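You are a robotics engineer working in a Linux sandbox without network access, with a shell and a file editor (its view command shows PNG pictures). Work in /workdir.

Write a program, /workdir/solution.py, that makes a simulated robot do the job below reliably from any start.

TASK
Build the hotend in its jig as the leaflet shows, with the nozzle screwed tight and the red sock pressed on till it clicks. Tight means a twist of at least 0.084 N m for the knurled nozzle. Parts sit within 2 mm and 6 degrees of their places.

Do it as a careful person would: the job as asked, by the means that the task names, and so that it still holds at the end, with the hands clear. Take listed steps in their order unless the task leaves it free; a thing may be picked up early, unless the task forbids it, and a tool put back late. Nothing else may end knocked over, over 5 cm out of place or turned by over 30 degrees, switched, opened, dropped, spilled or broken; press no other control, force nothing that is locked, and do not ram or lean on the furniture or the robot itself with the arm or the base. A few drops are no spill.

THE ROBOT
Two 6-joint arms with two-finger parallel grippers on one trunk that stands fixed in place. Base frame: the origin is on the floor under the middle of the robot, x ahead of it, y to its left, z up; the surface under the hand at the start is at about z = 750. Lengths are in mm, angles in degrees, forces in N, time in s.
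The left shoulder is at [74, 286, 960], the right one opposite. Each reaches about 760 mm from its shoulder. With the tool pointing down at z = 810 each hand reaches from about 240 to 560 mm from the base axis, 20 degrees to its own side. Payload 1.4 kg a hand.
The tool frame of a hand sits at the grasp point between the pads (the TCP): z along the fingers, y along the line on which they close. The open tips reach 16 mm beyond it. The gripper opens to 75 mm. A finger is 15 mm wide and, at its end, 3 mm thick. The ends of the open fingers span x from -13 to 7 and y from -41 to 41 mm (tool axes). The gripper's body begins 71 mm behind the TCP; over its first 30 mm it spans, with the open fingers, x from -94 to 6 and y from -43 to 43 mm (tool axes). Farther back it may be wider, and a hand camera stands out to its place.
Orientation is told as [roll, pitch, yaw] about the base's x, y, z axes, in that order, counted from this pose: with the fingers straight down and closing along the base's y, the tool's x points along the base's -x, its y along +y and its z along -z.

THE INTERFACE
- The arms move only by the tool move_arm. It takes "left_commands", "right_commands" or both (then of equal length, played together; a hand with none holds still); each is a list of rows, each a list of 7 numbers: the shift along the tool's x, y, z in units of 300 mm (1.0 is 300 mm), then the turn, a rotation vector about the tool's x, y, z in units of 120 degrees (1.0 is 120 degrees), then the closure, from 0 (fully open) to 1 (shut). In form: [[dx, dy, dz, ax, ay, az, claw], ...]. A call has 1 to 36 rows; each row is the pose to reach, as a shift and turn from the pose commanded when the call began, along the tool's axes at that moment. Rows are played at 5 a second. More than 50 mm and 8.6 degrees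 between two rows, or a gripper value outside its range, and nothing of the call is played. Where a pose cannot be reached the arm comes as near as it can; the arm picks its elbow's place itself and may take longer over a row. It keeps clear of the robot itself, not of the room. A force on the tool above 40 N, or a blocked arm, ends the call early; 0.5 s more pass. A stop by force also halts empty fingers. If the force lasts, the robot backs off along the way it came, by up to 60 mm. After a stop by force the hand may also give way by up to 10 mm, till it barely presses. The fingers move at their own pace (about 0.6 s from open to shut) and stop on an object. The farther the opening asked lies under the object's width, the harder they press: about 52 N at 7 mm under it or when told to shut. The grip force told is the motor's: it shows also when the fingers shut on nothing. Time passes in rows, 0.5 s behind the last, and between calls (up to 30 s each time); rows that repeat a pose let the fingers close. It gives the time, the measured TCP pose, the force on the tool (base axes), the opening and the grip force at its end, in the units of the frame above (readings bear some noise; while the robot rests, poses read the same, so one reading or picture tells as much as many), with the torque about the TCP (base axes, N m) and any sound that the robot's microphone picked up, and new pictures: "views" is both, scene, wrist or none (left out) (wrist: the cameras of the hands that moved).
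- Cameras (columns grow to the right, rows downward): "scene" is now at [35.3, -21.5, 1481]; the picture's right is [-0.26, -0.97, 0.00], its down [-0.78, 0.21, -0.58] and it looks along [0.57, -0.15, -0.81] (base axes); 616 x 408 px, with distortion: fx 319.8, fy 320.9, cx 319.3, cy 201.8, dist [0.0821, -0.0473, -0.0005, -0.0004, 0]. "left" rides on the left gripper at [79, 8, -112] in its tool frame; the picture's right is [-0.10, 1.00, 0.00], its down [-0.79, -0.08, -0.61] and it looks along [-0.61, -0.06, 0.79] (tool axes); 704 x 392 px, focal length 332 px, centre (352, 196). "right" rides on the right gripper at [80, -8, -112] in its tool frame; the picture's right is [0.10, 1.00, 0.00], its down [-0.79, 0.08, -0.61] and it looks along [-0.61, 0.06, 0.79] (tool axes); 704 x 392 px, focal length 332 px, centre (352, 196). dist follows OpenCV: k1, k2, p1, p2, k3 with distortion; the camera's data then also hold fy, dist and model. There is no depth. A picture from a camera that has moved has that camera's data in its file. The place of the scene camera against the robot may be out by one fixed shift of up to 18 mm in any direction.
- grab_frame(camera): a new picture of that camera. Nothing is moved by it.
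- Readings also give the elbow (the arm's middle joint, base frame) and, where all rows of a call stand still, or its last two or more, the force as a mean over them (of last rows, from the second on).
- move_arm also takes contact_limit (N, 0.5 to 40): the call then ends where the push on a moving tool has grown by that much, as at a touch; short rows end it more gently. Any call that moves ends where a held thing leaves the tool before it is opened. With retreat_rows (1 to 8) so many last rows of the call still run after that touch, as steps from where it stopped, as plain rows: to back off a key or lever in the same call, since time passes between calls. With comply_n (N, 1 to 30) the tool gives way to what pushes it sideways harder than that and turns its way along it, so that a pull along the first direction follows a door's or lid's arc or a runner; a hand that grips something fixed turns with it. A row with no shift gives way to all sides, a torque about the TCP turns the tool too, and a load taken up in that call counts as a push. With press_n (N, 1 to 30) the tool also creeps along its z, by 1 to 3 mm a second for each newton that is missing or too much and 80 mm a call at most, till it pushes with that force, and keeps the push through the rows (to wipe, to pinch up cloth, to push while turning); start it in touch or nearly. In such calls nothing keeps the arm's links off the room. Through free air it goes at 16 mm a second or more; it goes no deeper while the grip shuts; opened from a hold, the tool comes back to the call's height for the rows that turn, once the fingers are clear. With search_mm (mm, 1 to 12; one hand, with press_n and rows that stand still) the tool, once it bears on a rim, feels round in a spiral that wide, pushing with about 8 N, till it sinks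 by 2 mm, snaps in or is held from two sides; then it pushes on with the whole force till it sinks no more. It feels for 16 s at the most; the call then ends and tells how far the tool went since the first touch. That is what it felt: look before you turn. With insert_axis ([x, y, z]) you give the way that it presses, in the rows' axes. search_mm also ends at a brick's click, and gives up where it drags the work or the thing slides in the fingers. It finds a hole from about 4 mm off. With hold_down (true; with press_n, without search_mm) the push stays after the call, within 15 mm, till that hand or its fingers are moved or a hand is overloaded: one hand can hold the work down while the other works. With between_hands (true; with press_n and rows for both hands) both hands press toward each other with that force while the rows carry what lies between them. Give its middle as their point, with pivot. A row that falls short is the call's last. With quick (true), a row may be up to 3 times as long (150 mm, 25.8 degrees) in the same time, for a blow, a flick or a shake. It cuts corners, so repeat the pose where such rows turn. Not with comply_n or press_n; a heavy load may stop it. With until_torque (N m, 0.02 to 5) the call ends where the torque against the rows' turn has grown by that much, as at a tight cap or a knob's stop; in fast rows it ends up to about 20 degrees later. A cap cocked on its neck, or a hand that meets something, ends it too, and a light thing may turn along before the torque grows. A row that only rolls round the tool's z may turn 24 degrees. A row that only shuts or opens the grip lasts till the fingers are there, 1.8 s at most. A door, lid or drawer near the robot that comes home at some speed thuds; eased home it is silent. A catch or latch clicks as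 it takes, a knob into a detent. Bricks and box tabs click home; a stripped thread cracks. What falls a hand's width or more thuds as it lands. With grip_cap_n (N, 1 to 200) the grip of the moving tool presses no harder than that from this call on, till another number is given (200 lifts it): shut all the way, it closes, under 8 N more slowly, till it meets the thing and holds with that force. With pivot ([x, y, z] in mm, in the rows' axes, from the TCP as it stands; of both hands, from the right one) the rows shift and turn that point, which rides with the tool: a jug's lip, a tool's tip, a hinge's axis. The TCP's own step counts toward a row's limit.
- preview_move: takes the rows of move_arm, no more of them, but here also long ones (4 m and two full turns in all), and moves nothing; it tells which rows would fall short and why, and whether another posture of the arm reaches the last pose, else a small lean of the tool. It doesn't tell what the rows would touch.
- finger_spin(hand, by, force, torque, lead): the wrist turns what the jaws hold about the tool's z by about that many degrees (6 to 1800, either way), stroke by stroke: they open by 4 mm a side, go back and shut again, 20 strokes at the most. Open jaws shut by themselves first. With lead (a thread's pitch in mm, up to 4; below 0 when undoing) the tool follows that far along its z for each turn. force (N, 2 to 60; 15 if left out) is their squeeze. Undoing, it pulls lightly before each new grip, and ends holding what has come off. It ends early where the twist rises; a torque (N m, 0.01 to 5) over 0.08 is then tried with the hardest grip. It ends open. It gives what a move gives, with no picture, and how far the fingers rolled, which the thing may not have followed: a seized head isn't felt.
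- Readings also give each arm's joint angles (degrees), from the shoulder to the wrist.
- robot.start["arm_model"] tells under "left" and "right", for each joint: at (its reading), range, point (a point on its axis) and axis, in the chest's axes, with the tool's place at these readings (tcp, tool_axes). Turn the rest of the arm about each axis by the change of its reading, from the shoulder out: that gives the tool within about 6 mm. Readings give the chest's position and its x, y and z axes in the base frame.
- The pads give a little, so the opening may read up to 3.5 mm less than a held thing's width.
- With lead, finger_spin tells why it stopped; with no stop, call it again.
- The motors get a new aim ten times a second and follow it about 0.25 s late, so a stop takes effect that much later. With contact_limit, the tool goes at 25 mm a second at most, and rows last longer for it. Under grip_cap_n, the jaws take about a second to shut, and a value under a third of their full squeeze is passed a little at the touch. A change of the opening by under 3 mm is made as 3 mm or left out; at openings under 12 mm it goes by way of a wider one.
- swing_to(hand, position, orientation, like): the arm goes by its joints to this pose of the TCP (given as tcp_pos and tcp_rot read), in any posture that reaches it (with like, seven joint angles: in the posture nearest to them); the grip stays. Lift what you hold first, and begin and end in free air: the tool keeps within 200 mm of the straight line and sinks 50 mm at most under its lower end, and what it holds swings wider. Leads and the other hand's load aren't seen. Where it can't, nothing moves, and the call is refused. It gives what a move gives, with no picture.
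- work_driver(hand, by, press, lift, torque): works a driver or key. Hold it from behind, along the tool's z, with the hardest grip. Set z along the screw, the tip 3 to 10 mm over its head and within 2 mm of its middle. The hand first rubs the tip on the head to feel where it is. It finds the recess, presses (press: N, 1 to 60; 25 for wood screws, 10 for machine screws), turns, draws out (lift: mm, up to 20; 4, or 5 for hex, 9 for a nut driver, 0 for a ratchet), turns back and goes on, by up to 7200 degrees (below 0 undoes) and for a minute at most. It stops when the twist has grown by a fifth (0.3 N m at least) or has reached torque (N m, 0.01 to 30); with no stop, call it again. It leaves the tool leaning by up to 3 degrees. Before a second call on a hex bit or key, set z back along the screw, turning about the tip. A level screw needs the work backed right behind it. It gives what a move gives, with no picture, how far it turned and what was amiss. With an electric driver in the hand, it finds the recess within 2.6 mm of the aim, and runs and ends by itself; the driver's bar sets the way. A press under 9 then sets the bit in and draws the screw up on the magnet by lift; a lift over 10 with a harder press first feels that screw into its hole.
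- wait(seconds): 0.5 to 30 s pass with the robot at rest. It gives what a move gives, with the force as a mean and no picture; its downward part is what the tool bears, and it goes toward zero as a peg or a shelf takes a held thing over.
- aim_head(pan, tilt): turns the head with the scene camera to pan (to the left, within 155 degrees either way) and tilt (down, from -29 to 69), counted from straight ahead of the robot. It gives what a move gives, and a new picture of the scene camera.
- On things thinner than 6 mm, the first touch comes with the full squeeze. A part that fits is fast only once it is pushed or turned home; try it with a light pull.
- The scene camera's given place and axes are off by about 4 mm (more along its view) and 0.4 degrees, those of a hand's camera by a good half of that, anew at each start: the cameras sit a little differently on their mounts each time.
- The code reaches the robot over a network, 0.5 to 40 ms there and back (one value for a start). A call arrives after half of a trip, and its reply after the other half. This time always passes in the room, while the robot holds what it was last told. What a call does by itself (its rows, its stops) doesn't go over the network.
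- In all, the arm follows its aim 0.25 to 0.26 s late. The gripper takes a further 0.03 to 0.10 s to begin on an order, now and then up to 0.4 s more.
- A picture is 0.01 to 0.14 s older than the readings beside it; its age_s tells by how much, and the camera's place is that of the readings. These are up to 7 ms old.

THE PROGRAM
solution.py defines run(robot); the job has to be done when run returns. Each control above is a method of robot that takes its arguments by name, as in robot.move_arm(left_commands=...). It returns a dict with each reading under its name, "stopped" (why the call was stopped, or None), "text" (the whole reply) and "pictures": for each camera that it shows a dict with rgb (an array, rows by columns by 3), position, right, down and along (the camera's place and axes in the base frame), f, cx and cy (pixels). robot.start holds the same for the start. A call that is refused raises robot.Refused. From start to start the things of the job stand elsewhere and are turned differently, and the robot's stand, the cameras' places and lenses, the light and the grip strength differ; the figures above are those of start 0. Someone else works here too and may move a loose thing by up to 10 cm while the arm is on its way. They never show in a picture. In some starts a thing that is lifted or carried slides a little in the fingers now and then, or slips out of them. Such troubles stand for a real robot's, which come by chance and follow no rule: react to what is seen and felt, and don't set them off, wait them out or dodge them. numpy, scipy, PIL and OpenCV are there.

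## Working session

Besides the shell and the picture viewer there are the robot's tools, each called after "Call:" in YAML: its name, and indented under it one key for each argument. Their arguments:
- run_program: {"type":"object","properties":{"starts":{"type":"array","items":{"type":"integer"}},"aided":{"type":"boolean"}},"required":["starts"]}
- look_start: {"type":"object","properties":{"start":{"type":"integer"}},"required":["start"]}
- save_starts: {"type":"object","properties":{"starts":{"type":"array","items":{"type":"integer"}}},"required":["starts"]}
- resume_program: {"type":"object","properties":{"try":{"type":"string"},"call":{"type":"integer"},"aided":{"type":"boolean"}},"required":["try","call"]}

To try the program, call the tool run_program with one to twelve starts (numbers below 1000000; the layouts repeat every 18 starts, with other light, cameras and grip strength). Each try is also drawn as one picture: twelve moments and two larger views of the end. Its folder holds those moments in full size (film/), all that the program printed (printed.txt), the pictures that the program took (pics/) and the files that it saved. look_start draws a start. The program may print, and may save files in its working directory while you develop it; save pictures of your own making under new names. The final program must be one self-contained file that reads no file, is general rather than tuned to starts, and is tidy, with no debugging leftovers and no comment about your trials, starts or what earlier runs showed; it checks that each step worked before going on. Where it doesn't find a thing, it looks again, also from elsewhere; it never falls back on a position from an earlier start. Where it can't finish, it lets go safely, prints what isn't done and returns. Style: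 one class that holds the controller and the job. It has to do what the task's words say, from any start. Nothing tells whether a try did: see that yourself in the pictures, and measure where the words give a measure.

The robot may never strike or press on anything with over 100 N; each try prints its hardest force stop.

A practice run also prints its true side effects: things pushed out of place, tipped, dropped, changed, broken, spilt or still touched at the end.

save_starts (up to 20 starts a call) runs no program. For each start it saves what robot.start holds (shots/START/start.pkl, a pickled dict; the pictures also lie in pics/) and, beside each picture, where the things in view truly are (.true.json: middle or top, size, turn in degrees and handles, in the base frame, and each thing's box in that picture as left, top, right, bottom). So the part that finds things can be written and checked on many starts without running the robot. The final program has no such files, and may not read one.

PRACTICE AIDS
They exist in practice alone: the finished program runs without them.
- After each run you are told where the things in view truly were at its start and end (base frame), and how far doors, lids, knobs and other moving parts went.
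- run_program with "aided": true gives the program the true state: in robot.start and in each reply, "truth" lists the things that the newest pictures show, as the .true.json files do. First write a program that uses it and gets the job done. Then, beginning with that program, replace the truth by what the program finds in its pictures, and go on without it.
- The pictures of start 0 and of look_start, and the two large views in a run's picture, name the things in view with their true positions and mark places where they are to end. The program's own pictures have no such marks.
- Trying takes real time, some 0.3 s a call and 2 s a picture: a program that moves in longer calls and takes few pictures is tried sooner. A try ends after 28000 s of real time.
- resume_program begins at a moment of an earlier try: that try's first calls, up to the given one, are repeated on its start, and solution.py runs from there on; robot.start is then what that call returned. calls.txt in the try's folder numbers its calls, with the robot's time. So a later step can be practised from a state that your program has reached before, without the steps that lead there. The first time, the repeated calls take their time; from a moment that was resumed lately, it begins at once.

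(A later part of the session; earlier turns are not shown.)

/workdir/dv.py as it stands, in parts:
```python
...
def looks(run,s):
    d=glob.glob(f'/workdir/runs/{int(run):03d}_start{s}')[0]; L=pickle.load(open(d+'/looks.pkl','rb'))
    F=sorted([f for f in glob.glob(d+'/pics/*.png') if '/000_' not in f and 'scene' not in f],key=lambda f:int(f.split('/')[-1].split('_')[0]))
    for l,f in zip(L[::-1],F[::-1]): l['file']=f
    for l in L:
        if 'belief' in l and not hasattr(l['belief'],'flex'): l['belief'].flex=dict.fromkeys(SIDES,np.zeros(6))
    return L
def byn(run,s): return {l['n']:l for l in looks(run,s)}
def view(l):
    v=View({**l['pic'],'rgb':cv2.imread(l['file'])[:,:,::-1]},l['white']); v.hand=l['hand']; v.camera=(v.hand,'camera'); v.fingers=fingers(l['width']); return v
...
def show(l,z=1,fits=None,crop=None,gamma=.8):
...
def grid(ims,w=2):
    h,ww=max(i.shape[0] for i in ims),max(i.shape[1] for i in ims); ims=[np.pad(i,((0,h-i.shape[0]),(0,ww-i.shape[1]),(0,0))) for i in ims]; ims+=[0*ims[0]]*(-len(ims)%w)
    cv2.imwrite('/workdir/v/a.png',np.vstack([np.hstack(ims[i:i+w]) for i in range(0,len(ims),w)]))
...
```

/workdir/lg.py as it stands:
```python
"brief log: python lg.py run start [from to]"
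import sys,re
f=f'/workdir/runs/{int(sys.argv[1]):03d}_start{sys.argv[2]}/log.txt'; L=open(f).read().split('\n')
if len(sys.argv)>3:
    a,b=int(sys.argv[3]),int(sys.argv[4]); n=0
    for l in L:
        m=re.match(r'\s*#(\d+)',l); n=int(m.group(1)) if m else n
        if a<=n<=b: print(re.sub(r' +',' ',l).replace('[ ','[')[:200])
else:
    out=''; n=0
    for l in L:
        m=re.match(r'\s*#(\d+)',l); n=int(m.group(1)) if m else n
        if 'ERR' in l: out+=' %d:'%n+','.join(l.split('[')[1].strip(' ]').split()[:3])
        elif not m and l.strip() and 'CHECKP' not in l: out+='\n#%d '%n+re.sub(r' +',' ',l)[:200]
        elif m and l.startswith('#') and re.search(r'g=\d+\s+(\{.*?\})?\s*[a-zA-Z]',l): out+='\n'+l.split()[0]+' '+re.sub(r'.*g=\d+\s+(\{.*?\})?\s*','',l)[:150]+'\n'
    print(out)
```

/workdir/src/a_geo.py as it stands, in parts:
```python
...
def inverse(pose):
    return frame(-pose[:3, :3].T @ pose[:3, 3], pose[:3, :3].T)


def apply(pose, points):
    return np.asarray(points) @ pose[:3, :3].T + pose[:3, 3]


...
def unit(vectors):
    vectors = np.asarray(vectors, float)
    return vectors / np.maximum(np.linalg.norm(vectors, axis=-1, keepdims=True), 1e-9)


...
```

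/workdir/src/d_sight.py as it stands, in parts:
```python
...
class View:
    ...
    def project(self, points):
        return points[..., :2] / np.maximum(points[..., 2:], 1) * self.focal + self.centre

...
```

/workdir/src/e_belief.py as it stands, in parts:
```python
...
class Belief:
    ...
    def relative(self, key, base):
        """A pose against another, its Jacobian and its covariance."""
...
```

```bash
cd /workdir; grep -H HUB runs/031_*/log.txt | sed 's/runs.031_start//; s/.log.txt: *//'; cat src/d_sight.py
```

```text
36#140 HUB 1.04 side 0.57
36#144 HUB 1.14 side -0.53
37#141 HUB 0.98 side 0.64
37#145 HUB 0.96 side 0.46
37#149 HUB 1.04 side 0.62
37#154 HUB 1.25 side 0.36
37#159 HUB 1.07 side 0.28
37#163 HUB 1.02 side -0.64
40#122 HUB 1.20 side -0.58
40#126 HUB 1.04 side 0.46
40#130 HUB 0.96 side 0.56
40#135 HUB 1.10 side -0.34
42#117 HUB 0.94 side -0.52
42#121 HUB 1.00 side -0.51
44#135 HUB 1.00 side 0.57
44#139 HUB 1.21 side -0.72
45#127 HUB 0.94 side 0.52
45#131 HUB 0.95 side -0.56
46#125 HUB 1.07 side 0.49
46#129 HUB 0.96 side -0.55
48#123 HUB 0.82 side 0.52
48#127 HUB 0.97 side -0.56
48#155 HUB 1.53 side -0.25
48#160 HUB 1.79 side 0.28
49#114 HUB 1.14 side 0.51
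49#118 HUB 1.05 side -0.52
49#143 HUB 1.64 side -0.23
49#148 HUB 1.78 side 0.29
50#119 HUB 0.97 side -0.51
50#123 HUB 0.95 side -0.56
51#123 HUB 1.23 side 0.72
51#127 HUB 1.07 side -0.50
51#131 HUB 0.92 side -0.64
from b_shapes import *
from numpy.lib.stride_tricks import sliding_window_view

PAD = 48
# Per material: mean and spread of log(R/G), log(B/G) and log brightness, against the bench top.
COLOURS = {
    METAL: ((-0.05, 0.19, -0.1), (0.08, 0.1, 0.7)), GREY: ((-0.06, 0.2, -0.55), (0.07, 0.08, 0.5)),
    BLACK: ((-0.05, 0.2, -1.5), (0.15, 0.22, 0.45)), TEAL: ((-1.1, 0.17, -0.7), (0.42, 0.15, 0.8)),
    WHITE: ((-0.05, 0.25, 0.4), (0.08, 0.1, 0.45)), COPPER: ((0.6, -0.3, -0.7), (0.22, 0.25, 0.9)),
    BRASS: ((0.3, -0.75, -0.8), (0.17, 0.33, 1.0)), RED: ((1.3, 0.22, -0.5), (0.4, 0.18, 0.7)),
    BLUE: ((-0.42, 0.85, -0.4), (0.2, 0.25, 0.6)),
}


class View:
    """A picture of a hand camera, prepared for matching shapes to it. Poses here are in the camera's frame."""

    def __init__(self, picture, white):
        self.rgb = picture['rgb'].astype(np.float32)
        self.focal, self.centre = picture['f'], np.array([picture['cx'], picture['cy']]) - 0.5
        self.size = np.array(self.rgb.shape[1::-1])
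        self.tones = np.sqrt(self.rgb * np.float32(110 / white) + 25) * 20
        smooth = cv2.GaussianBlur(self.tones, (0, 0), 0.7)
        across, down = cv2.Sobel(smooth, -1, 1, 0) / 8, cv2.Sobel(smooth, -1, 0, 1) / 8
        xx, xy, yy = (np.einsum('ijk,ijk->ij', a, b) for a, b in ((across, across), (across, down), (down, down)))
        maps = [(xx - yy) / (xx + yy + 50), 2 * xy / (xx + yy + 50)]
        logs = np.log((cv2.GaussianBlur(self.rgb, (0, 0), 0.7) / white).astype(np.float32) + 0.08)
        self.colour = logs @ np.float32([[1, 0, 1 / 3], [-1, -1, 1 / 3], [0, 1, 1 / 3]])
        for material in range(PLAIN):
            mean, spread = np.float32(COLOURS[material])
            distance = np.square((self.colour - mean) / spread) @ np.ones(3, np.float32)
            maps.append(1 / (1 + np.square(distance / 5)))
        self.maps = np.pad(np.array(maps), ((0, 0), (PAD, PAD), (PAD, PAD)))

    def project(self, points):
        return points[..., :2] / np.maximum(points[..., 2:], 1) * self.focal + self.centre

    def rays(self, pixels):
        return np.c_[(pixels - self.centre) / self.focal, np.ones(len(pixels))]

    def outline(self, shape, pose, others, count=320):
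        """Points on the shape's visible edges, the edges' directions, the materials on either side, and the
        share of the edges that is neither hidden by other shapes nor outside the picture."""
        edges, normals = apply(pose, shape.edges), shape.normals @ pose[:3, :3].T
        facing = (normals * edges[:, :1]).sum(2)
        drawn = np.flatnonzero((shape.sharp | (facing.prod(1) < 0)) & (edges[..., 2].min(1) > 20))
        ends = self.project(edges[drawn])
        lengths = np.linalg.norm(ends[:, 1] - ends[:, 0], axis=1)
        spacing = max(1.5, lengths.sum() / (2 * count))
        places = np.arange(spacing / 2, lengths.sum(), spacing)
        k = np.searchsorted(np.cumsum(lengths), places)
        along = shape.edges[drawn[k], 1] - shape.edges[drawn[k], 0]
        points = shape.edges[drawn[k], 1] - along * ((np.cumsum(lengths)[k] - places) / lengths[k])[:, None]
        seen = apply(pose, points)
        pixels, across = self.project(seen), unit(ends[k, 1] - ends[k, 0])[:, ::-1] * [1, -1]
        triangles = apply(pose, shape.triangles)
        depth, hit = (a.reshape(2, -1) for a in cast(triangles, self.rays(np.r_[pixels + across * 0.05, pixels - across * 0.05])))
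        planes = unit(np.cross(triangles[:, 1] - triangles[:, 0], triangles[:, 2] - triangles[:, 0]))[hit]
        sides = np.where(depth < 1e5, shape.materials[hit], -1)
        good = (depth.min(0) > seen[:, 2] - 0.3) & ((np.abs(depth[0] - depth[1]) > 0.8) | (sides[0] != sides[1])
                                                    | (np.abs((planes[0] * planes[1]).sum(1)) < 0.85))
        total = max(good.sum(), 1)
        good &= ((pixels > 3) & (pixels < self.size - 4)).all(1)
        for other, where in others:
            corners = self.project(apply(where, other.corners))
            near = np.flatnonzero(good & ((pixels > corners.min(0)) & (pixels < corners.max(0))).all(1))
            if len(near):
                good[near] = cast(apply(where, other.triangles), self.rays(pixels[near]))[0] > seen[near, 2] - 1
        return points[good], unit(along[good]), sides.T[good], good.sum() / total

    def trace(self, outline, pose):
        """Where an outline's points lie in the camera frame and in the picture, and the edges' normals there."""
        seen = apply(pose, outline[0])
        pixels = self.project(seen)
        return seen, pixels, unit(self.project(seen + outline[1] @ pose[:3, :3].T * 0.1) - pixels)[:, ::-1] * [1, -1]

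    def template(self, outline, pose):
        """Map index, pixel and weight of all that should be seen of an outline: edges and colours beside them."""
        _, pixels, across = self.trace(outline, pose)
        sides, count = outline[2], len(pixels)
        own = np.where(sides < 0, sides[:, ::-1], sides)
        weight = np.where(own == PLAIN, 0, np.where(sides < 0, -0.5, 0.5))
        return (np.r_[np.zeros(count, int), np.ones(count, int), 2 + own.T.ravel() % PLAIN],
                np.r_[pixels, pixels, pixels + 1.8 * across, pixels - 1.8 * across],
                np.r_[across[:, 0] ** 2 - across[:, 1] ** 2, 2 * across.prod(1), weight.T.ravel()] / count)

    def slide(self, outline, pose, reach):
        """The best match when the pose is slid across the picture by up to `reach` pixels."""
        index, pixels, weight = self.template(outline, pose)
        reach = int(np.clip(reach, 1, PAD))
        corner = np.clip(np.round(pixels).astype(int) + PAD - reach, 0, self.size + 2 * (PAD - reach) - 1)
        windows = sliding_window_view(self.maps, (2 * reach + 1,) * 2, (1, 2))[index, corner[:, 1], corner[:, 0]]
        scores = np.tensordot(weight.astype(np.float32), windows, 1)
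        shift = np.array(np.unravel_index(scores.argmax(), scores.shape))[::-1] - reach
        middle = pixels.mean(0)
        before, after = unit(self.rays(np.array([middle, middle + shift])))
        return scores.max(), Rotation.from_rotvec(np.cross(before, after)).as_matrix()

    def sample(self, index, pixels):
        """The values of maps at pixels."""
        cells = np.clip(np.round(pixels).astype(int) + PAD, 0, self.size + 2 * PAD - 1)
        return self.maps[index, cells[..., 1], cells[..., 0]]

    def plainness(self, outline, pose):
        """How plainly an outline shows: by edges on it rather than beside it, by the contrast and the colour along
        its silhouette, and by its size."""
        _, pixels, across = self.trace(outline, pose)
        before, on, after = (np.mean(self.sample(0, at) * (across[:, 0] ** 2 - across[:, 1] ** 2) + self.sample(1, at) * 2 * across.prod(1))
                             for at in (pixels - 3 * across, pixels, pixels + 3 * across))
        rim = outline[2].min(1) < 0
        own, inward = outline[2][rim].max(1), across[rim] * np.where(outline[2][rim, 1:] < 0, 1, -1)
        if not (own != PLAIN).any():
            return 0.0
        inside, outside = (cv2.remap(self.colour, np.float32([pixels[rim] + inward * step]), None, cv2.INTER_LINEAR)[0]
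                           for step in (2, -2.5))
        contrast = np.square(inside - outside) @ [1, 1, 0.25]
        colour = self.sample(2 + own % PLAIN, pixels[rim] + 1.8 * inward)[own != PLAIN].mean()
        area = cv2.contourArea(cv2.convexHull(np.float32(pixels))) + 1
        return on - (before + after) / 4 + np.mean(contrast / (contrast + 0.15 ** 2)) + 0.4 * colour + 0.15 * np.log(area / 1800)

    def edges_near(self, outline, pose, steps):
        """How an outline's points move across their edges as the pose is nudged, and for each of some steps along their
        normals: the exact place of an edge of the picture, how clear it is (0 to 1), and the odds that it is the one.
        On a silhouette, an edge at which the shape's colour ends is the likelier."""
        seen, pixels, across = self.trace(outline, pose)
        lines = pixels[:, None] + np.pad(steps, 2, 'reflect', reflect_type='odd')[:, None] * across[:, None]
        profile = sum(cv2.remap(self.tones, np.float32(lines + aside * across[:, None, ::-1] * [1, -1]), None,
                                cv2.INTER_CUBIC, borderMode=cv2.BORDER_REPLICATE) for aside in (-1, 0, 1)) / 3
        slope = np.linalg.norm(profile[:, 2:] - profile[:, :-2], axis=2)
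        before, here, after = slope[:, :-2], slope[:, 1:-1], slope[:, 2:]
        places = steps + 0.5 * np.clip((after - before) / np.maximum(2 * (2 * here - before - after), 1e-6), -0.5, 0.5)
        clear = (here >= before) * (here > after) * here ** 2 / (here ** 2 + 10 ** 2)
        sides, own = outline[2], outline[2].max(1)
        colour = np.pad(self.sample(2 + own[:, None] % PLAIN, lines), ((0, 0), (1, 1)), 'edge')
        inward = ((sides[:, 1] < 0) * 1.0 - (sides[:, 0] < 0)) * (own != PLAIN)
        ending = np.maximum((colour[:, 6:] - colour[:, :-6]) * inward[:, None], 0)
        lever = np.c_[across, -(across * seen[:, :2] / seen[:, 2:]).sum(1)] * self.focal / seen[:, 2:]
        return np.c_[lever, np.cross(seen - pose[:3, 3], lever)], places, clear, clear * (1 + 4 * ending)


def refine(sights, pose, expected, certainty, spreads, tries=1):
    """Draw a pose onto the edges in one or more (view, outline) pairs, ever more sharply, from many nudges at once.
    Gives the best pose, the edges' evidence as normal equations for a further nudge, and how well they are met."""
    reach = round(3 * spreads[0] + 2)
    steps = np.arange(-reach, reach + 0.1, 0.5)
    jacobian, places, clear, odds = map(np.concatenate, zip(*[view.edges_near(outline, pose, steps) for view, outline in sights]))
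    products = np.einsum('mi,mj->mij', jacobian, jacobian).reshape(-1, 36)
    scatter = np.linalg.inv(products.mean(0).reshape(6, 6) / spreads[0] ** 2 * 2 + certainty)
    nudges = np.random.default_rng(0).normal(size=(tries, 6)) @ np.linalg.cholesky(scatter).T
    nudges[0], home = 0, offset(expected, pose)

    def blurred(values, spread):
        return values @ np.exp(-0.5 * ((steps[:, None] - steps) / spread) ** 2)

    def cells():
        return np.arange(len(jacobian)), np.clip(np.round((nudges @ jacobian.T + reach) * 2).astype(int), 0, 4 * reach)

    for spread in spreads:
        near = blurred(odds, spread) + 1e-9
        aims, weights = blurred(odds * places, spread) / near, near / (near + 0.5) * 0.5 / spread ** 2
        for _ in range(3):
            at = cells()
            evidence, pull = (weights[at] @ products).reshape(-1, 6, 6), (weights * aims)[at] @ jacobian
            nudges = np.linalg.solve(evidence + certainty, (pull + certainty @ home)[..., None])[..., 0]
    met = np.minimum(blurred(clear, 0.66), 1)[cells()].mean(1)
    k = np.argmax(met - 0.003 * np.einsum('ki,ij,kj->k', nudges - home, certainty, nudges - home))
    return nudged(pose, nudges[k]), evidence[k], pull[k] - evidence[k] @ nudges[k], met[k]
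```

```bash
cd /workdir; export OPENBLAS_NUM_THREADS=1; cat > t_z.py <<'E'
"zoom on a part: python3 t_z.py RUN START NAME n1 n2 ... [-raw]"
from dv import *
def zoom(l,name,z=5,half=45,raw=False,P=None):
    v=view(l); F={f[0]:f for f in l['fits']}
    if P is None: P=F[name][2] if name in F else l['belief'].relative(name,v.camera)[0]
    c=v.size-v.project(apply(P,LOOKS[name].centre)); c=np.clip(c,half,v.size-half)
    return show(l,z,fits=[] if raw else None,crop=(c[0]-half,c[1]-half,c[0]+half,c[1]+half),gamma=.7)
if __name__=='__main__':
    L=byn(sys.argv[1],sys.argv[2]); N=[int(a) for a in sys.argv[4:] if a.isdigit()]
    grid([zoom(L[n],sys.argv[3],4,45,'-raw' in sys.argv) for n in N],4)
E
python3 - <<'E'
from t_z import *
ims=[]
for s,ns in ((48,(123,127,155,160)),(49,(114,118,143,148))):
    L=byn(31,s); ims+=[zoom(L[n],'fan',4,45,True) for n in ns]
grid(ims,4)
E
```

```text
(no output)
```

View /workdir/v/a.png

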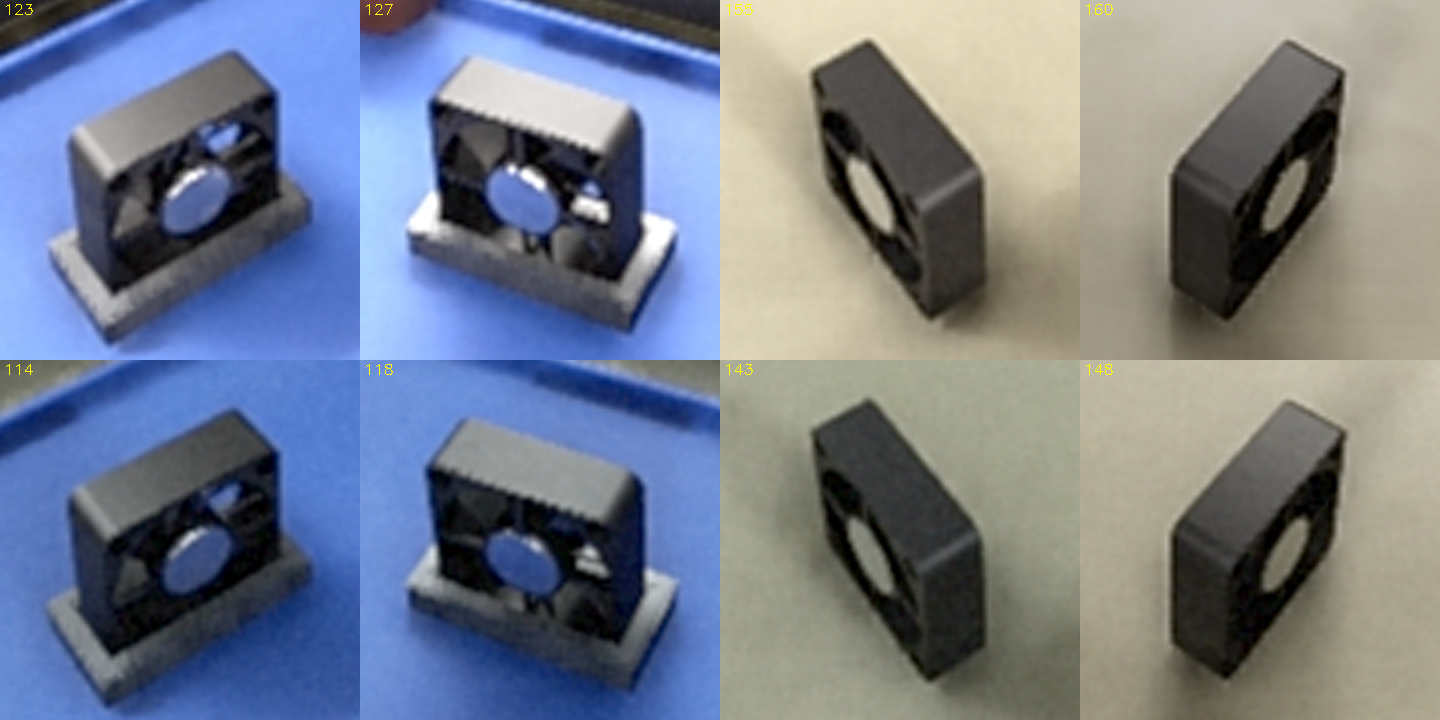

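```bash
cd /workdir; ls v | head -50; ls runs/004_start0/pics | head -80; cat shots/0/pics/000_scene.true.json 2>/dev/null | head -c 3500
```

```text
a.png
b.png
b_new.pkl
b_old.pkl
c.png
feat_007_0.pkl
feat_007_1.pkl
feat_007_2.pkl
feat_007_3.pkl
feat_007_4.pkl
feat_007_5.pkl
feat_007_6.pkl
feat_007_7.pkl
feat_007_8.pkl
feat_008_11.pkl
feat_008_12.pkl
feat_008_14.pkl
feat_008_15.pkl
feat_008_17.pkl
feat_008_9.pkl
feat_028_17.pkl
ft_007_0.pkl
ft_007_1.pkl
ft_007_2.pkl
ft_007_3.pkl
ft_007_4.pkl
ft_007_5.pkl
ft_007_6.pkl
ft_007_7.pkl
ft_007_8.pkl
ft_008_11.pkl
ft_008_12.pkl
ft_008_14.pkl
ft_008_15.pkl
ft_008_17.pkl
m0.png
m1.png
m2.png
o1.txt
o2.txt
p.prof
set.pkl
trk.pkl
000_left.json
000_left.png
000_right.json
000_right.png
000_scene.json
000_scene.png
006_right.json
006_right.png
007_right.json
007_right.png
008_right.json
008_right.png
010_right.json
010_right.png
011_right.json
011_right.png
012_right.json
012_right.png
013_right.json
013_right.png
015_right.json
015_right.png
016_right.json
016_right.png
017_right.json
017_right.png
020_right.json
020_right.png
021_right.json
021_right.png
023_right.json
023_right.png
024_right.json
024_right.png
025_right.json
025_right.png
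027_right.json
027_right.png
030_right.json
030_right.png
031_right.json
031_right.png
032_right.json
032_right.png
034_right.json
034_right.png
035_right.json
035_right.png
038_right.json
038_right.png
039_right.json
039_right.png
041_right.json
041_right.png
042_right.json
042_right.png
043_right.json
043_right.png
046_right.json
046_right.png
047_right.json
047_right.png
048_right.json
048_right.png
050_right.json
050_right.png
056_left.json
056_left.png
057_left.json
057_left.png
058_left.json
058_left.png
060_left.json
060_left.png
061_left.json
061_left.png
062_left.json
062_left.png
{"time_s": 0.0, "things": [{"name": "hotend jig", "centre": [517.0, -348.0, 772.0], "size": [90.0, 70.0, 45.0], "yaw": -83.0, "tilt": 0, "foot_top_z": [750.0, 795.0], "box": [366, 171, 407, 204]}, {"name": "finned cooler", "centre": [503.0, -191.0, 778.0], "size": [36.0, 30.0, 48.0], "yaw": -74.0, "tilt": 0, "foot_top_z": [754.0, 802.0], "box": [326, 191, 342, 209]}, {"name": "fan shroud", "centre": [535.0, -112.0, 767.0], "size": [37.0, 42.0, 27.0], "yaw": -86.0, "tilt": 0, "foot_top_z": [754.0, 781.0], "box": [294, 189, 311, 210]}, {"name": "small fan", "centre": [531.0, -55.0, 769.0], "size": [30.0, 10.0, 30.0], "yaw": -86.0, "tilt": 1, "foot_top_z": [754.0, 784.0], "box": [276, 199, 288, 209]}, {"name": "insulator ring", "centre": [512.0, -6.0, 759.0], "size": [18.0, 18.0, 10.0], "yaw": -86.0, "tilt": 0, "foot_top_z": [754.0, 764.0], "box": [262, 212, 270, 220]}, {"name": "heater core", "centre": [564.0, 15.0, 762.0], "size": [20.0, 20.0, 16.0], "yaw": 80.0, "tilt": 5, "foot_top_z": [753.0, 771.0], "box": [251, 197, 258, 205]}, {"name": "knurled nozzle", "centre": [506.0, 57.0, 776.0], "size": [13.0, 13.0, 44.0], "yaw": -86.0, "tilt": 0, "foot_top_z": [754.0, 798.0]}, {"name": "silicone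 sock", "centre": [538.0, 87.0, 765.0], "size": [26.0, 26.0, 22.0], "yaw": -86.0, "tilt": 0, "foot_top_z": [754.0, 776.0]}, {"name": "battery cell", "centre": [510.0, 190.0, 759.0], "size": [65.0, 18.0, 17.0], "yaw": 0.0, "tilt": 0, "foot_top_z": [750.0, 767.0]}, {"name": "hotend tray", "centre": [531.0, -50.0, 763.0], "size": [320.0, 96.0, 26.0], "yaw": -86.0, "tilt": 0, "foot_top_z": [750.0, 776.0], "box": [238, 180, 341, 235]}, {"name": "battery cell", "centre": [520.0, 225.0, 759.0], "size": [65.0, 18.0, 17.0], "yaw": 0.0, "tilt": 0, "foot_top_z": [750.0, 767.0]}, {"name": "test fan", "centre": [619.0, 140.0, 792.0], "moves": "turns", "axis": [-1.0, 0.0, 0.0], "pivot": [627.0, 140.0, 792.0], "now": 0.0, "shut_open": [0.0, 360.0]}, {"name": "leaflet", "centre": [676.0, -315.0, 919.0], "size": [420.0, 143.0, 338.0], "yaw": -90.0, "tilt": 0, "foot_top_z": [750.0, 1088.0], "box": [272, 16, 444, 170]}, {"name": "pasted board", "centre": [525.0, 300.0, 756.0], "size": [70.0, 50.0, 12.0], "yaw": -86.0, "tilt": 0, "foot_top_z": [750.0, 762.0], "box": [127, 228, 159, 253]}]}
```

```bash
cd /workdir; ls runs | head -30; for r in runs/001* runs/002* runs/003*; do echo $r; ls $r/pics | grep png | tr '\n' ' '; echo; done; ls pics | head
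```

```text
002_start1
003_start0
004_start0
005_start14
005_start2
005_start5
006_start4
007_start0
007_start1
007_start2
007_start3
007_start4
007_start5
007_start6
007_start7
007_start8
008_start11
008_start12
008_start14
008_start15
008_start17
008_start9
009_start0
009_start4
010_start1
010_start20
011_start20
012_start19
013_start0
014_start0
runs/001*

runs/002_start1
000_left.png 000_right.png 000_scene.png 
runs/003_start0
000_left.png 000_right.png 000_scene.png 002_right.png 003_right.png 005_right.png 006_right.png 007_right.png 009_right.png 010_right.png 011_right.png 013_right.png 014_right.png 014_scene.png ls: cannot access 'runs/001*/pics': No such file or directory
```

```bash
cd /workdir; python3 - <<'E'
import cv2,numpy as np
ims=[cv2.imread(f'runs/003_start0/pics/{n:03d}_right.png')[::-1,::-1] for n in (2,3,5,6,7,9,10,11,13,14)]
ims=[cv2.resize(i,None,fx=.5,fy=.5,interpolation=cv2.INTER_AREA) for i in ims]+[0*cv2.resize(ims[0],None,fx=.5,fy=.5)]*2
cv2.imwrite('v/b.png',np.vstack([np.hstack(ims[i:i+4]) for i in (0,4,8)]))
E
```

```text
(no output)
```

View /workdir/v/b.png

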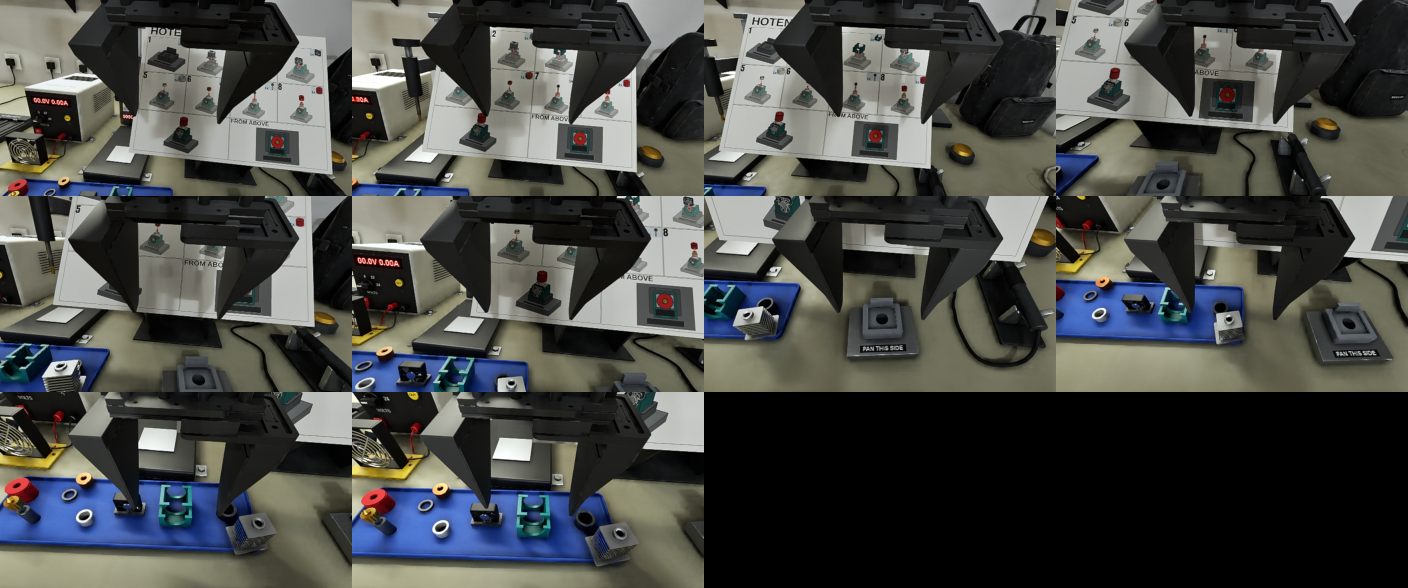

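```bash
cd /workdir; python3 - <<'E'
import cv2,numpy as np
a=cv2.imread('runs/003_start0/pics/002_right.png')[::-1,::-1][55:330,250:680]
b=cv2.imread('runs/003_start0/pics/009_right.png')[::-1,::-1][0:275,274:704]
cv2.imwrite('v/b.png',np.hstack([cv2.resize(a[:135,290:],None,fx=5,fy=5,interpolation=cv2.INTER_CUBIC),cv2.resize(b[:135,290:],None,fx=5,fy=5,interpolation=cv2.INTER_CUBIC)]))
E
python3 - <<'E'
from t_z import *
ims=[]
for s in (36,37,48,49):
    L=looks(31,s); c=[]
    for l in L:
        b=l['belief']
        if 'fan' in b.values and (b.parents['fan'] in('left','right','shroud')):
            P=b.relative('fan',(l['hand'],'camera'))[0]; side=unit(inverse(P)[:3,3])[1]
            if P[2,3]>50 and np.linalg.norm(P[:3,3])<200 and abs(P[0,3]/P[2,3])<.8: c.append((side,l['n'],l,b.parents['fan']))
    c.sort(key=lambda x:x[0]); print(s,[(round(x[0],2),x[1],x[3]) for x in c[:3]+c[-3:]])
    h=[x for x in c if x[3]!='shroud']; k=[x for x in c if x[3]=='shroud']
    ims+=[zoom(x[2],'fan',3,60,True) for x in (h[0],h[-1],k[0],k[-1])]
grid(ims,4)
E
```

```text
36 [(np.float64(-0.78), 166, 'right'), (np.float64(-0.78), 177, 'right'), (np.float64(-0.78), 175, 'right'), (np.float64(0.09), 401, 'shroud'), (np.float64(0.09), 415, 'shroud'), (np.float64(0.1), 439, 'shroud')]
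37 [(np.float64(-0.81), 199, 'right'), (np.float64(-0.8), 196, 'right'), (np.float64(-0.8), 185, 'right'), (np.float64(0.19), 564, 'shroud'), (np.float64(0.21), 579, 'shroud'), (np.float64(0.22), 574, 'shroud')]
48 [(np.float64(-0.77), 145, 'left'), (np.float64(-0.77), 141, 'left'), (np.float64(-0.63), 187, 'right'), (np.float64(0.81), 340, 'shroud'), (np.float64(0.82), 352, 'shroud'), (np.float64(0.87), 348, 'shroud')]
49 [(np.float64(-0.79), 134, 'left'), (np.float64(-0.79), 130, 'left'), (np.float64(-0.52), 605, 'shroud'), (np.float64(0.82), 436, 'shroud'), (np.float64(0.82), 279, 'shroud'), (np.float64(0.86), 441, 'shroud')]
```

View /workdir/v/b.png

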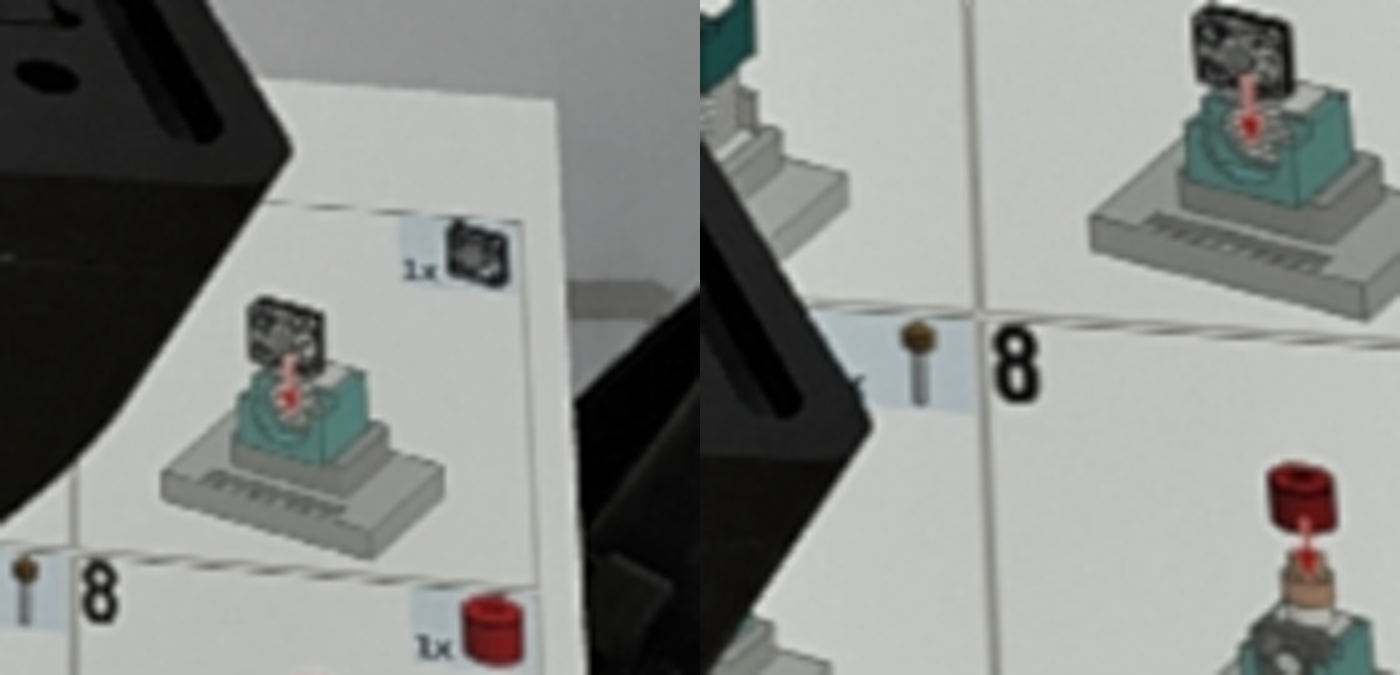

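View /workdir/v/a.png

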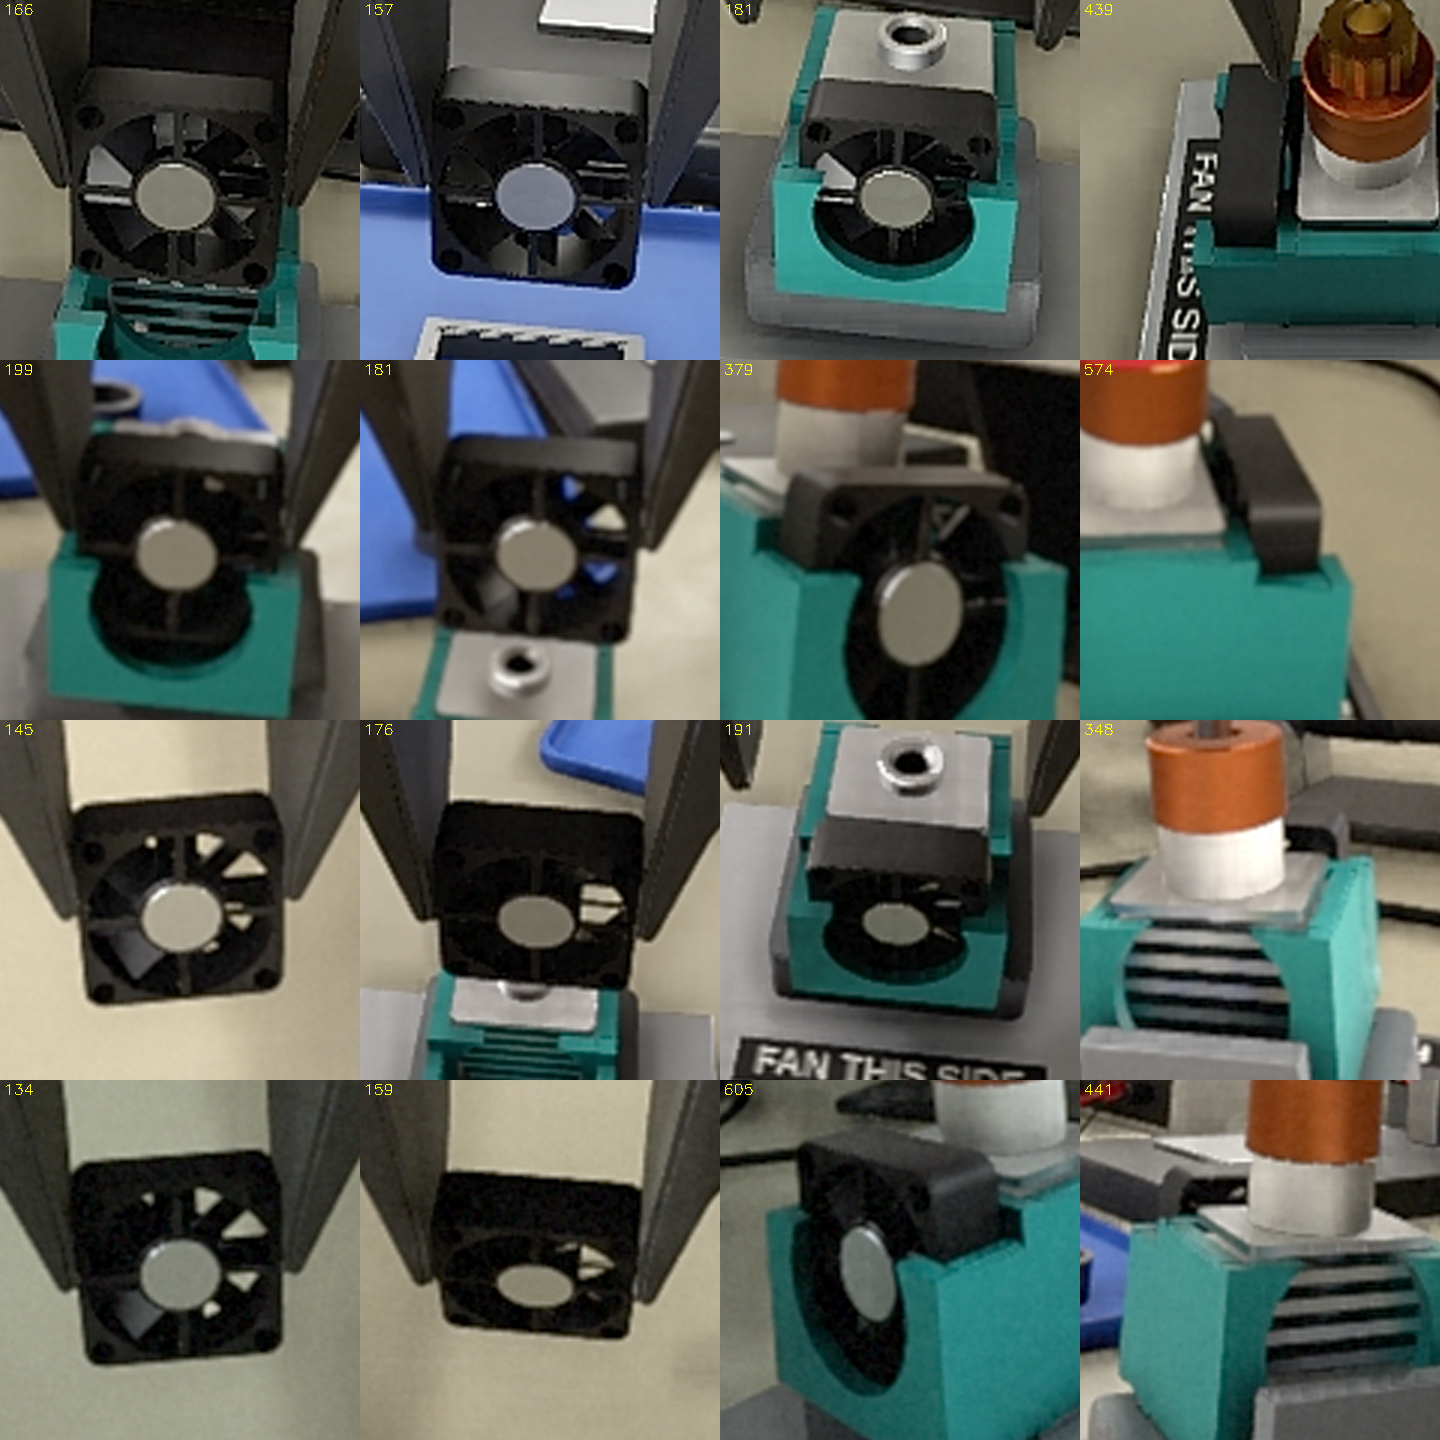

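```bash
cd /workdir; for s in 38 44 50 51; do echo "=== $s"; python3 lg.py 31 $s | grep -v "^$" | cut -c1-230; done
```

```text
=== 38
#30 STEP cooler #30
#39 PLAN cooler right [3.5 0.2 0.2 0. ] w28+12 [ -0. -25. -0.] [ 77. -25. 0.] 0s
#53 STEP cooler held #53
#53 PLAN cooler right [3.3 0. 0.3 0. ] w28+12 [ -0. -25. -0.] [ 76. -26. 1.] 0s
#54 stopped in row 4 (right hand): the held thing left the tool; the commanded pose is now the measured one
#54 PRINT Setback: the cooler slipped out of the fingers
#57 STEP cooler #57
#115 STEP cooler #115
#124 PRINT Setback: no grasp of the cooler is in reach
#127 STEP cooler #127
#134 PRINT Setback: no grasp of the cooler is in reach
#137 STEP cooler #137
#144 PRINT Setback: no grasp of the cooler is in reach
#147 STEP cooler #147
#154 PRINT Setback: no grasp of the cooler is in reach
#157 STEP cooler #157
#164 PRINT Setback: no grasp of the cooler is in reach
#167 STEP cooler #167
#174 PRINT Setback: no grasp of the cooler is in reach
=== 44
#30 STEP cooler #30
#38 PLAN cooler right [3.3 0.2 0.2 0. ] w28+12 [ 79. -15. -0.] [-57. -15. -0.] 0s
#50 STEP cooler held #50
#50 PLAN cooler right [3.2 0. 0.2 0. ] w28+12 [ 79. -15. -0.] [-58. -15. 0.] 0s 62:3.4,-0.3,17.1 65:-1.,0.5,3.3 67:-1.5,0.9,0.
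#72 SEATED cooler jig est [0. 0. 0.] true [ 0.3 8.1 790. ] 766.0 tilt 0 yaw -180.0
#72 STEP shroud #72
#80 PLAN shroud right [3.5 0.3 0.3 0. ] w37+12 [ 1. -25. -0.] [-57. -25. -0.] 0s
#85 PRINT Setback: the fingers did not close on the shroud as meant
#88 STEP shroud #88
#96 PLAN shroud right [5.5 0.3 0.3 0. ] w37+12 [ 1. -25. -0.] [-57. -25. -0.] 0s
#108 STEP shroud held #108
#108 PLAN shroud right [5.3 0. 0.3 0. ] w37+12 [ 0. -25. -0.] [-57. -25. -0.] 0s 120:-0.9,-0.2,27.7 121:-0.6,-0.5,23.1 122:-0.5,-0.5,17.5 123:-0.6,0.4,12.4 124:-1.,0.5,8. 125:-0.4,0.4,1.1
#130 SEATED shroud cooler est [0. 0. 0.] true [ 0.5 0.8 795. ] 781.0 tilt 0 yaw 0.0
#130 STEP fan #130
#139 PLAN fan right [3.6 0.3 0.3 0. ] w30+12 [ 0. -26. 0.] [-57. -25. 0.] 0s
#154 STEP fan held #154
#154 PLAN fan right [3.3 0. 0.3 0. ] w30+12 [ 0. -25. -0.] [-57. -27. -0.] 0s 165:-1.2,-0.6,18.9 166:-0.9,-0.2,14.5 167:-0.7,-0.1,9.6
#172 SEATED fan shroud est [0. 0. 0.] true [ -0.2 -11.7 799. ] 784.0 tilt 1 yaw 0.0
#172 STEP ring #172
#181 PLAN ring right [5.3 1.2 0.6 0. ] w18+12 [160. 18. -1.] [103. 15. -0.] 0s
#189 PRINT Setback: the fingers did not close on the ring as meant
#192 STEP ring #192
#201 PLAN ring right [7.4 1.2 0.6 0. ] w18+12 [160. 17. -1.] [103. 15. -0.] 0s
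#215 STEP ring held #215
#215 PLAN ring right [7. 0. 1.5 0. ] w18+12 [161. 16. -0.] [113. 20. -1.] 0s 227:2.,0.5,5.1 232:0.2,0.8,1.8 238:-0.2,0.9,1.8 243:0.2,0.7,2. 249:2.3,-2.5,6.3 254:2.9,-0.9,5.9 260:0.3,-0.9,2. 263:1.3,1.2,5.2 269:0.7,-1.5,5.7 274:3.4
#275 PRINT Setback: the ring does not go in
#277 STEP ring held #277
#277 PLAN ring right [19.6 0. 8.6 5.5] w18+12 [-106. 26. 1.] [140. 26. -1.] STAGE [320. -40. 750.] 7s
#292 SEATED fan shroud est [0. 0. 0.] true [ 0.3 -10.8 799. ] 784.0 tilt 1 yaw 0.0
#292 STEP ring #292
#299 PLAN ring right [5.5 0.1 0.4 0. ] w18+12 [ 1. -9. -0.] [113. -5. -0.] 0s
#303 PRINT Setback: the ring is not where it was
#306 STEP ring #306
#313 PRINT Setback: the ring is not where it seemed to be
#316 STEP ring #316
#347 STEP ring #347
#356 PLAN ring right [19.2 12.9 0.8 0. ] w18+12 [155. 16. -3.] [113. 20. -0.] 7s
#362 PRINT Setback: the fingers did not close on the ring as meant
#365 STEP ring #365
#374 PLAN ring right [30.5 22.6 0.9 0. ] w18+12 [137. 4. -8.] [113. 15. -0.] 4s
#382 PRINT Setback: the fingers did not close on the ring as meant
=== 50
#30 STEP cooler #30
#38 PLAN cooler right [3.9 0.6 0.4 0. ] w28+12 [ 65. -29. 0.] [-46. -30. 0.] 0s
#53 STEP cooler held #53
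#53 PLAN cooler right [3.4 0. 0.4 0. ] w28+12 [ 66. -28. 1.] [-45. -31. 0.] 0s 63:-1.7,0.3,5.3 64:-1.5,-0.,0.
#69 SEATED cooler jig est [0. 0. 0.] true [ 0. 8.5 790. ] 766.0 tilt 0 yaw -180.0
#69 STEP shroud #69
#78 PLAN shroud right [3.5 0.3 0.2 0. ] w37+12 [ 1. -21. -0.] [-45. -20. 0.] 0s
#92 STEP shroud held #92
#92 PLAN shroud right [3.2 0. 0.2 0. ] w37+12 [ 0. -20. -0.] [-45. -19. 0.] 0s 105:-1.,-0.6,23.9 106:-1.5,-0.2,18.1 107:-1.,-0.1,12.1 108:-1.8,0.3,6. 109:-0.4,-0.7,0.1
#114 SEATED shroud cooler est [0. 0. 0.] true [ 0. 1.4 795. ] 781.0 tilt 0 yaw 0.0
#114 STEP fan #114
#123 PLAN fan left [3.5 0.3 0.3 0. ] w30+12 [ 0. -26. 0.] [-45. -25. 0.] 0s
#137 STEP fan held #137
#137 PLAN fan left [3.3 0. 0.3 0. ] w30+12 [ 0. -27. 0.] [-44. -26. -0.] 0s 148:-2.,1.,21.3 149:-0.3,1.7,15. 150:-0.6,1.1,10.2 151:-0.5,1.2,6.3
#156 SEATED fan shroud est [0. 0. 0.] true [ -0.7 -12. 799. ] 784.0 tilt 1 yaw 0.0
#156 STEP ring #156
#165 PLAN ring left [5. 0.9 0.6 0. ] w18+12 [ 9. -22. -0.] [-45. -20. 0.] 1s
#177 STEP ring held #177
#177 PLAN ring left [4.5 0. 1. 0. ] w18+12 [ -1. -23. -0.] [-45. -20. -0.] 0s 188:-0.6,-0.1,-1.8
#193 SEATED ring cooler est [0. 0. 0.] true [ 0.6 7.8 815. ] 810.0 tilt 0 yaw -8.0
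#193 STEP core #193
#202 PLAN core left [3.8 0.4 0.3 0. ] w20+12 [-35. -26. 2.] [-55. -25. 0.] 0s
#214 STEP core held #214
#214 PLAN core left [3.3 0. 0.3 0. ] w20+12 [-35. -26. 1.] [-55. -26. 1.] 0s 227:-1.4,0.1,-0.1
#232 SEATED core ring est [0. 0. 0.] true [ 0.6 7.8 824. ] 816.0 tilt 0 yaw 26.0
#232 STEP nozzle #232
#241 PLAN nozzle right [38.5 22.7 3.6 5.6] w5.2+12 [167. 14. -26.] [-60. 37. 0.] STAGE [307.4 9.9 752.6] 8s
#252 PRINT Setback: the fingers did not close on the nozzle as meant
#255 STEP nozzle #255
#265 PLAN nozzle left [36.7 12. 15.7 5.5] w12.6+12 [ 1. -33. -1.] [-100. -52. 0.] STAGE [296. 74.2 752.6] 11s
#274 PRINT Setback: the fingers did not close on the nozzle as meant
#277 STEP nozzle #277
#285 PLAN nozzle left [41.7 13.1 15.7 7.5] w12.6+12 [ 1. -33. -2.] [-100. -52. 0.] STAGE [296. 74.2 752.6] 11s
#294 PRINT Setback: the fingers did not close on the nozzle as meant
#297 STEP nozzle #297
#305 PLAN nozzle right [43.2 21.4 3.6 9.6] w5.2+12 [166. 14. -29.] [-60. 37. 0.] STAGE [307.4 9.9 752.6] 8s
#316 PRINT Setback: the fingers did not close on the nozzle as meant
#319 STEP nozzle #319
#329 PLAN nozzle left [44.6 11.9 15.7 9.5] w12.6+12 [ 1. -32. -1.] [-100. -52. 0.] STAGE [296. 74.2 752.6] 10s
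#338 PRINT Setback: the fingers did not close on the nozzle as meant
#341 STEP nozzle #341
#349 PRINT Setback: no grasp of the nozzle is in reach
#352 STEP nozzle #352
#360 PRINT Setback: no grasp of the nozzle is in reach
=== 51
#29 STEP cooler #29
#37 PLAN cooler right [4.3 0.7 0.6 0. ] w28+12 [ 71. -40. -1.] [-37. -40. 0.] 0s
#50 STEP cooler held #50
#50 PLAN cooler right [3.7 0. 0.7 0. ] w28+12 [ 71. -40. -1.] [-36. -40. -1.] 0s 63:-1.2,0.1,10.9 68:-1.7,1.4,4.6 70:-1.9,0.8,-0.
#75 SEATED cooler jig est [0. 0. 0.] true [ -0.1 8.6 790. ] 766.0 tilt 0 yaw 0.0
#75 STEP shroud #75
#84 PLAN shroud right [3.5 0.2 0.2 0. ] w37+12 [ -7. -25. 0.] [-37. -25. 0.] 0s
#96 STEP shroud held #96
#96 PLAN shroud right [3.2 0. 0.2 0. ] w37+12 [ -7. -26. 0.] [-38. -25. 1.] 0s 109:-1.6,0.7,24.7 110:-1.,0.3,19.1 111:-1.1,0.5,13.5 112:-1.2,-0.5,5.7 113:-1.1,-0.7,0.2
#118 SEATED shroud cooler est [0. 0. 0.] true [ 0.2 1.4 795. ] 781.0 tilt 0 yaw 0.0
#118 STEP fan #118
#131 PLAN fan right [3.5 0.3 0.2 0. ] w30+12 [ -7. -27. 1.] [-37. -25. 0.] 0s
#144 STEP fan held #144
#144 PLAN fan right [3.3 0. 0.3 0. ] w30+12 [ -6. -27. 0.] [-37. -26. -0.] 0s 156:-2.6,-0.5,19.3 157:-2.,-0.4,18.8 161:0.2,0.4,12.7 163:0.1,0.9,7.2
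#168 SEATED fan shroud est [0. 0. 0.] true [ 0.2 -12.2 799. ] 784.0 tilt 1 yaw 0.0
#168 STEP ring #168
#173 PRINT Setback: the tray or the jig is not where it was
#176 STEP ring #176
#181 STEP ring #181
#185 PRINT Setback: the tray or the jig is not where it was
#188 STEP ring #188
#192 STEP ring #192
#196 PRINT Setback: the tray or the jig is not where it was
#199 STEP ring #199
#203 STEP ring #203
#207 PRINT Setback: the tray or the jig is not where it was
#210 STEP ring #210
#214 STEP ring #214
#218 PRINT Setback: the tray or the jig is not where it was
#221 STEP ring #221
#225 STEP ring #225
#229 PRINT Setback: the tray or the jig is not where it was
#232 STEP ring #232
#236 STEP ring #236
#240 PRINT Setback: the tray or the jig is not where it was
```

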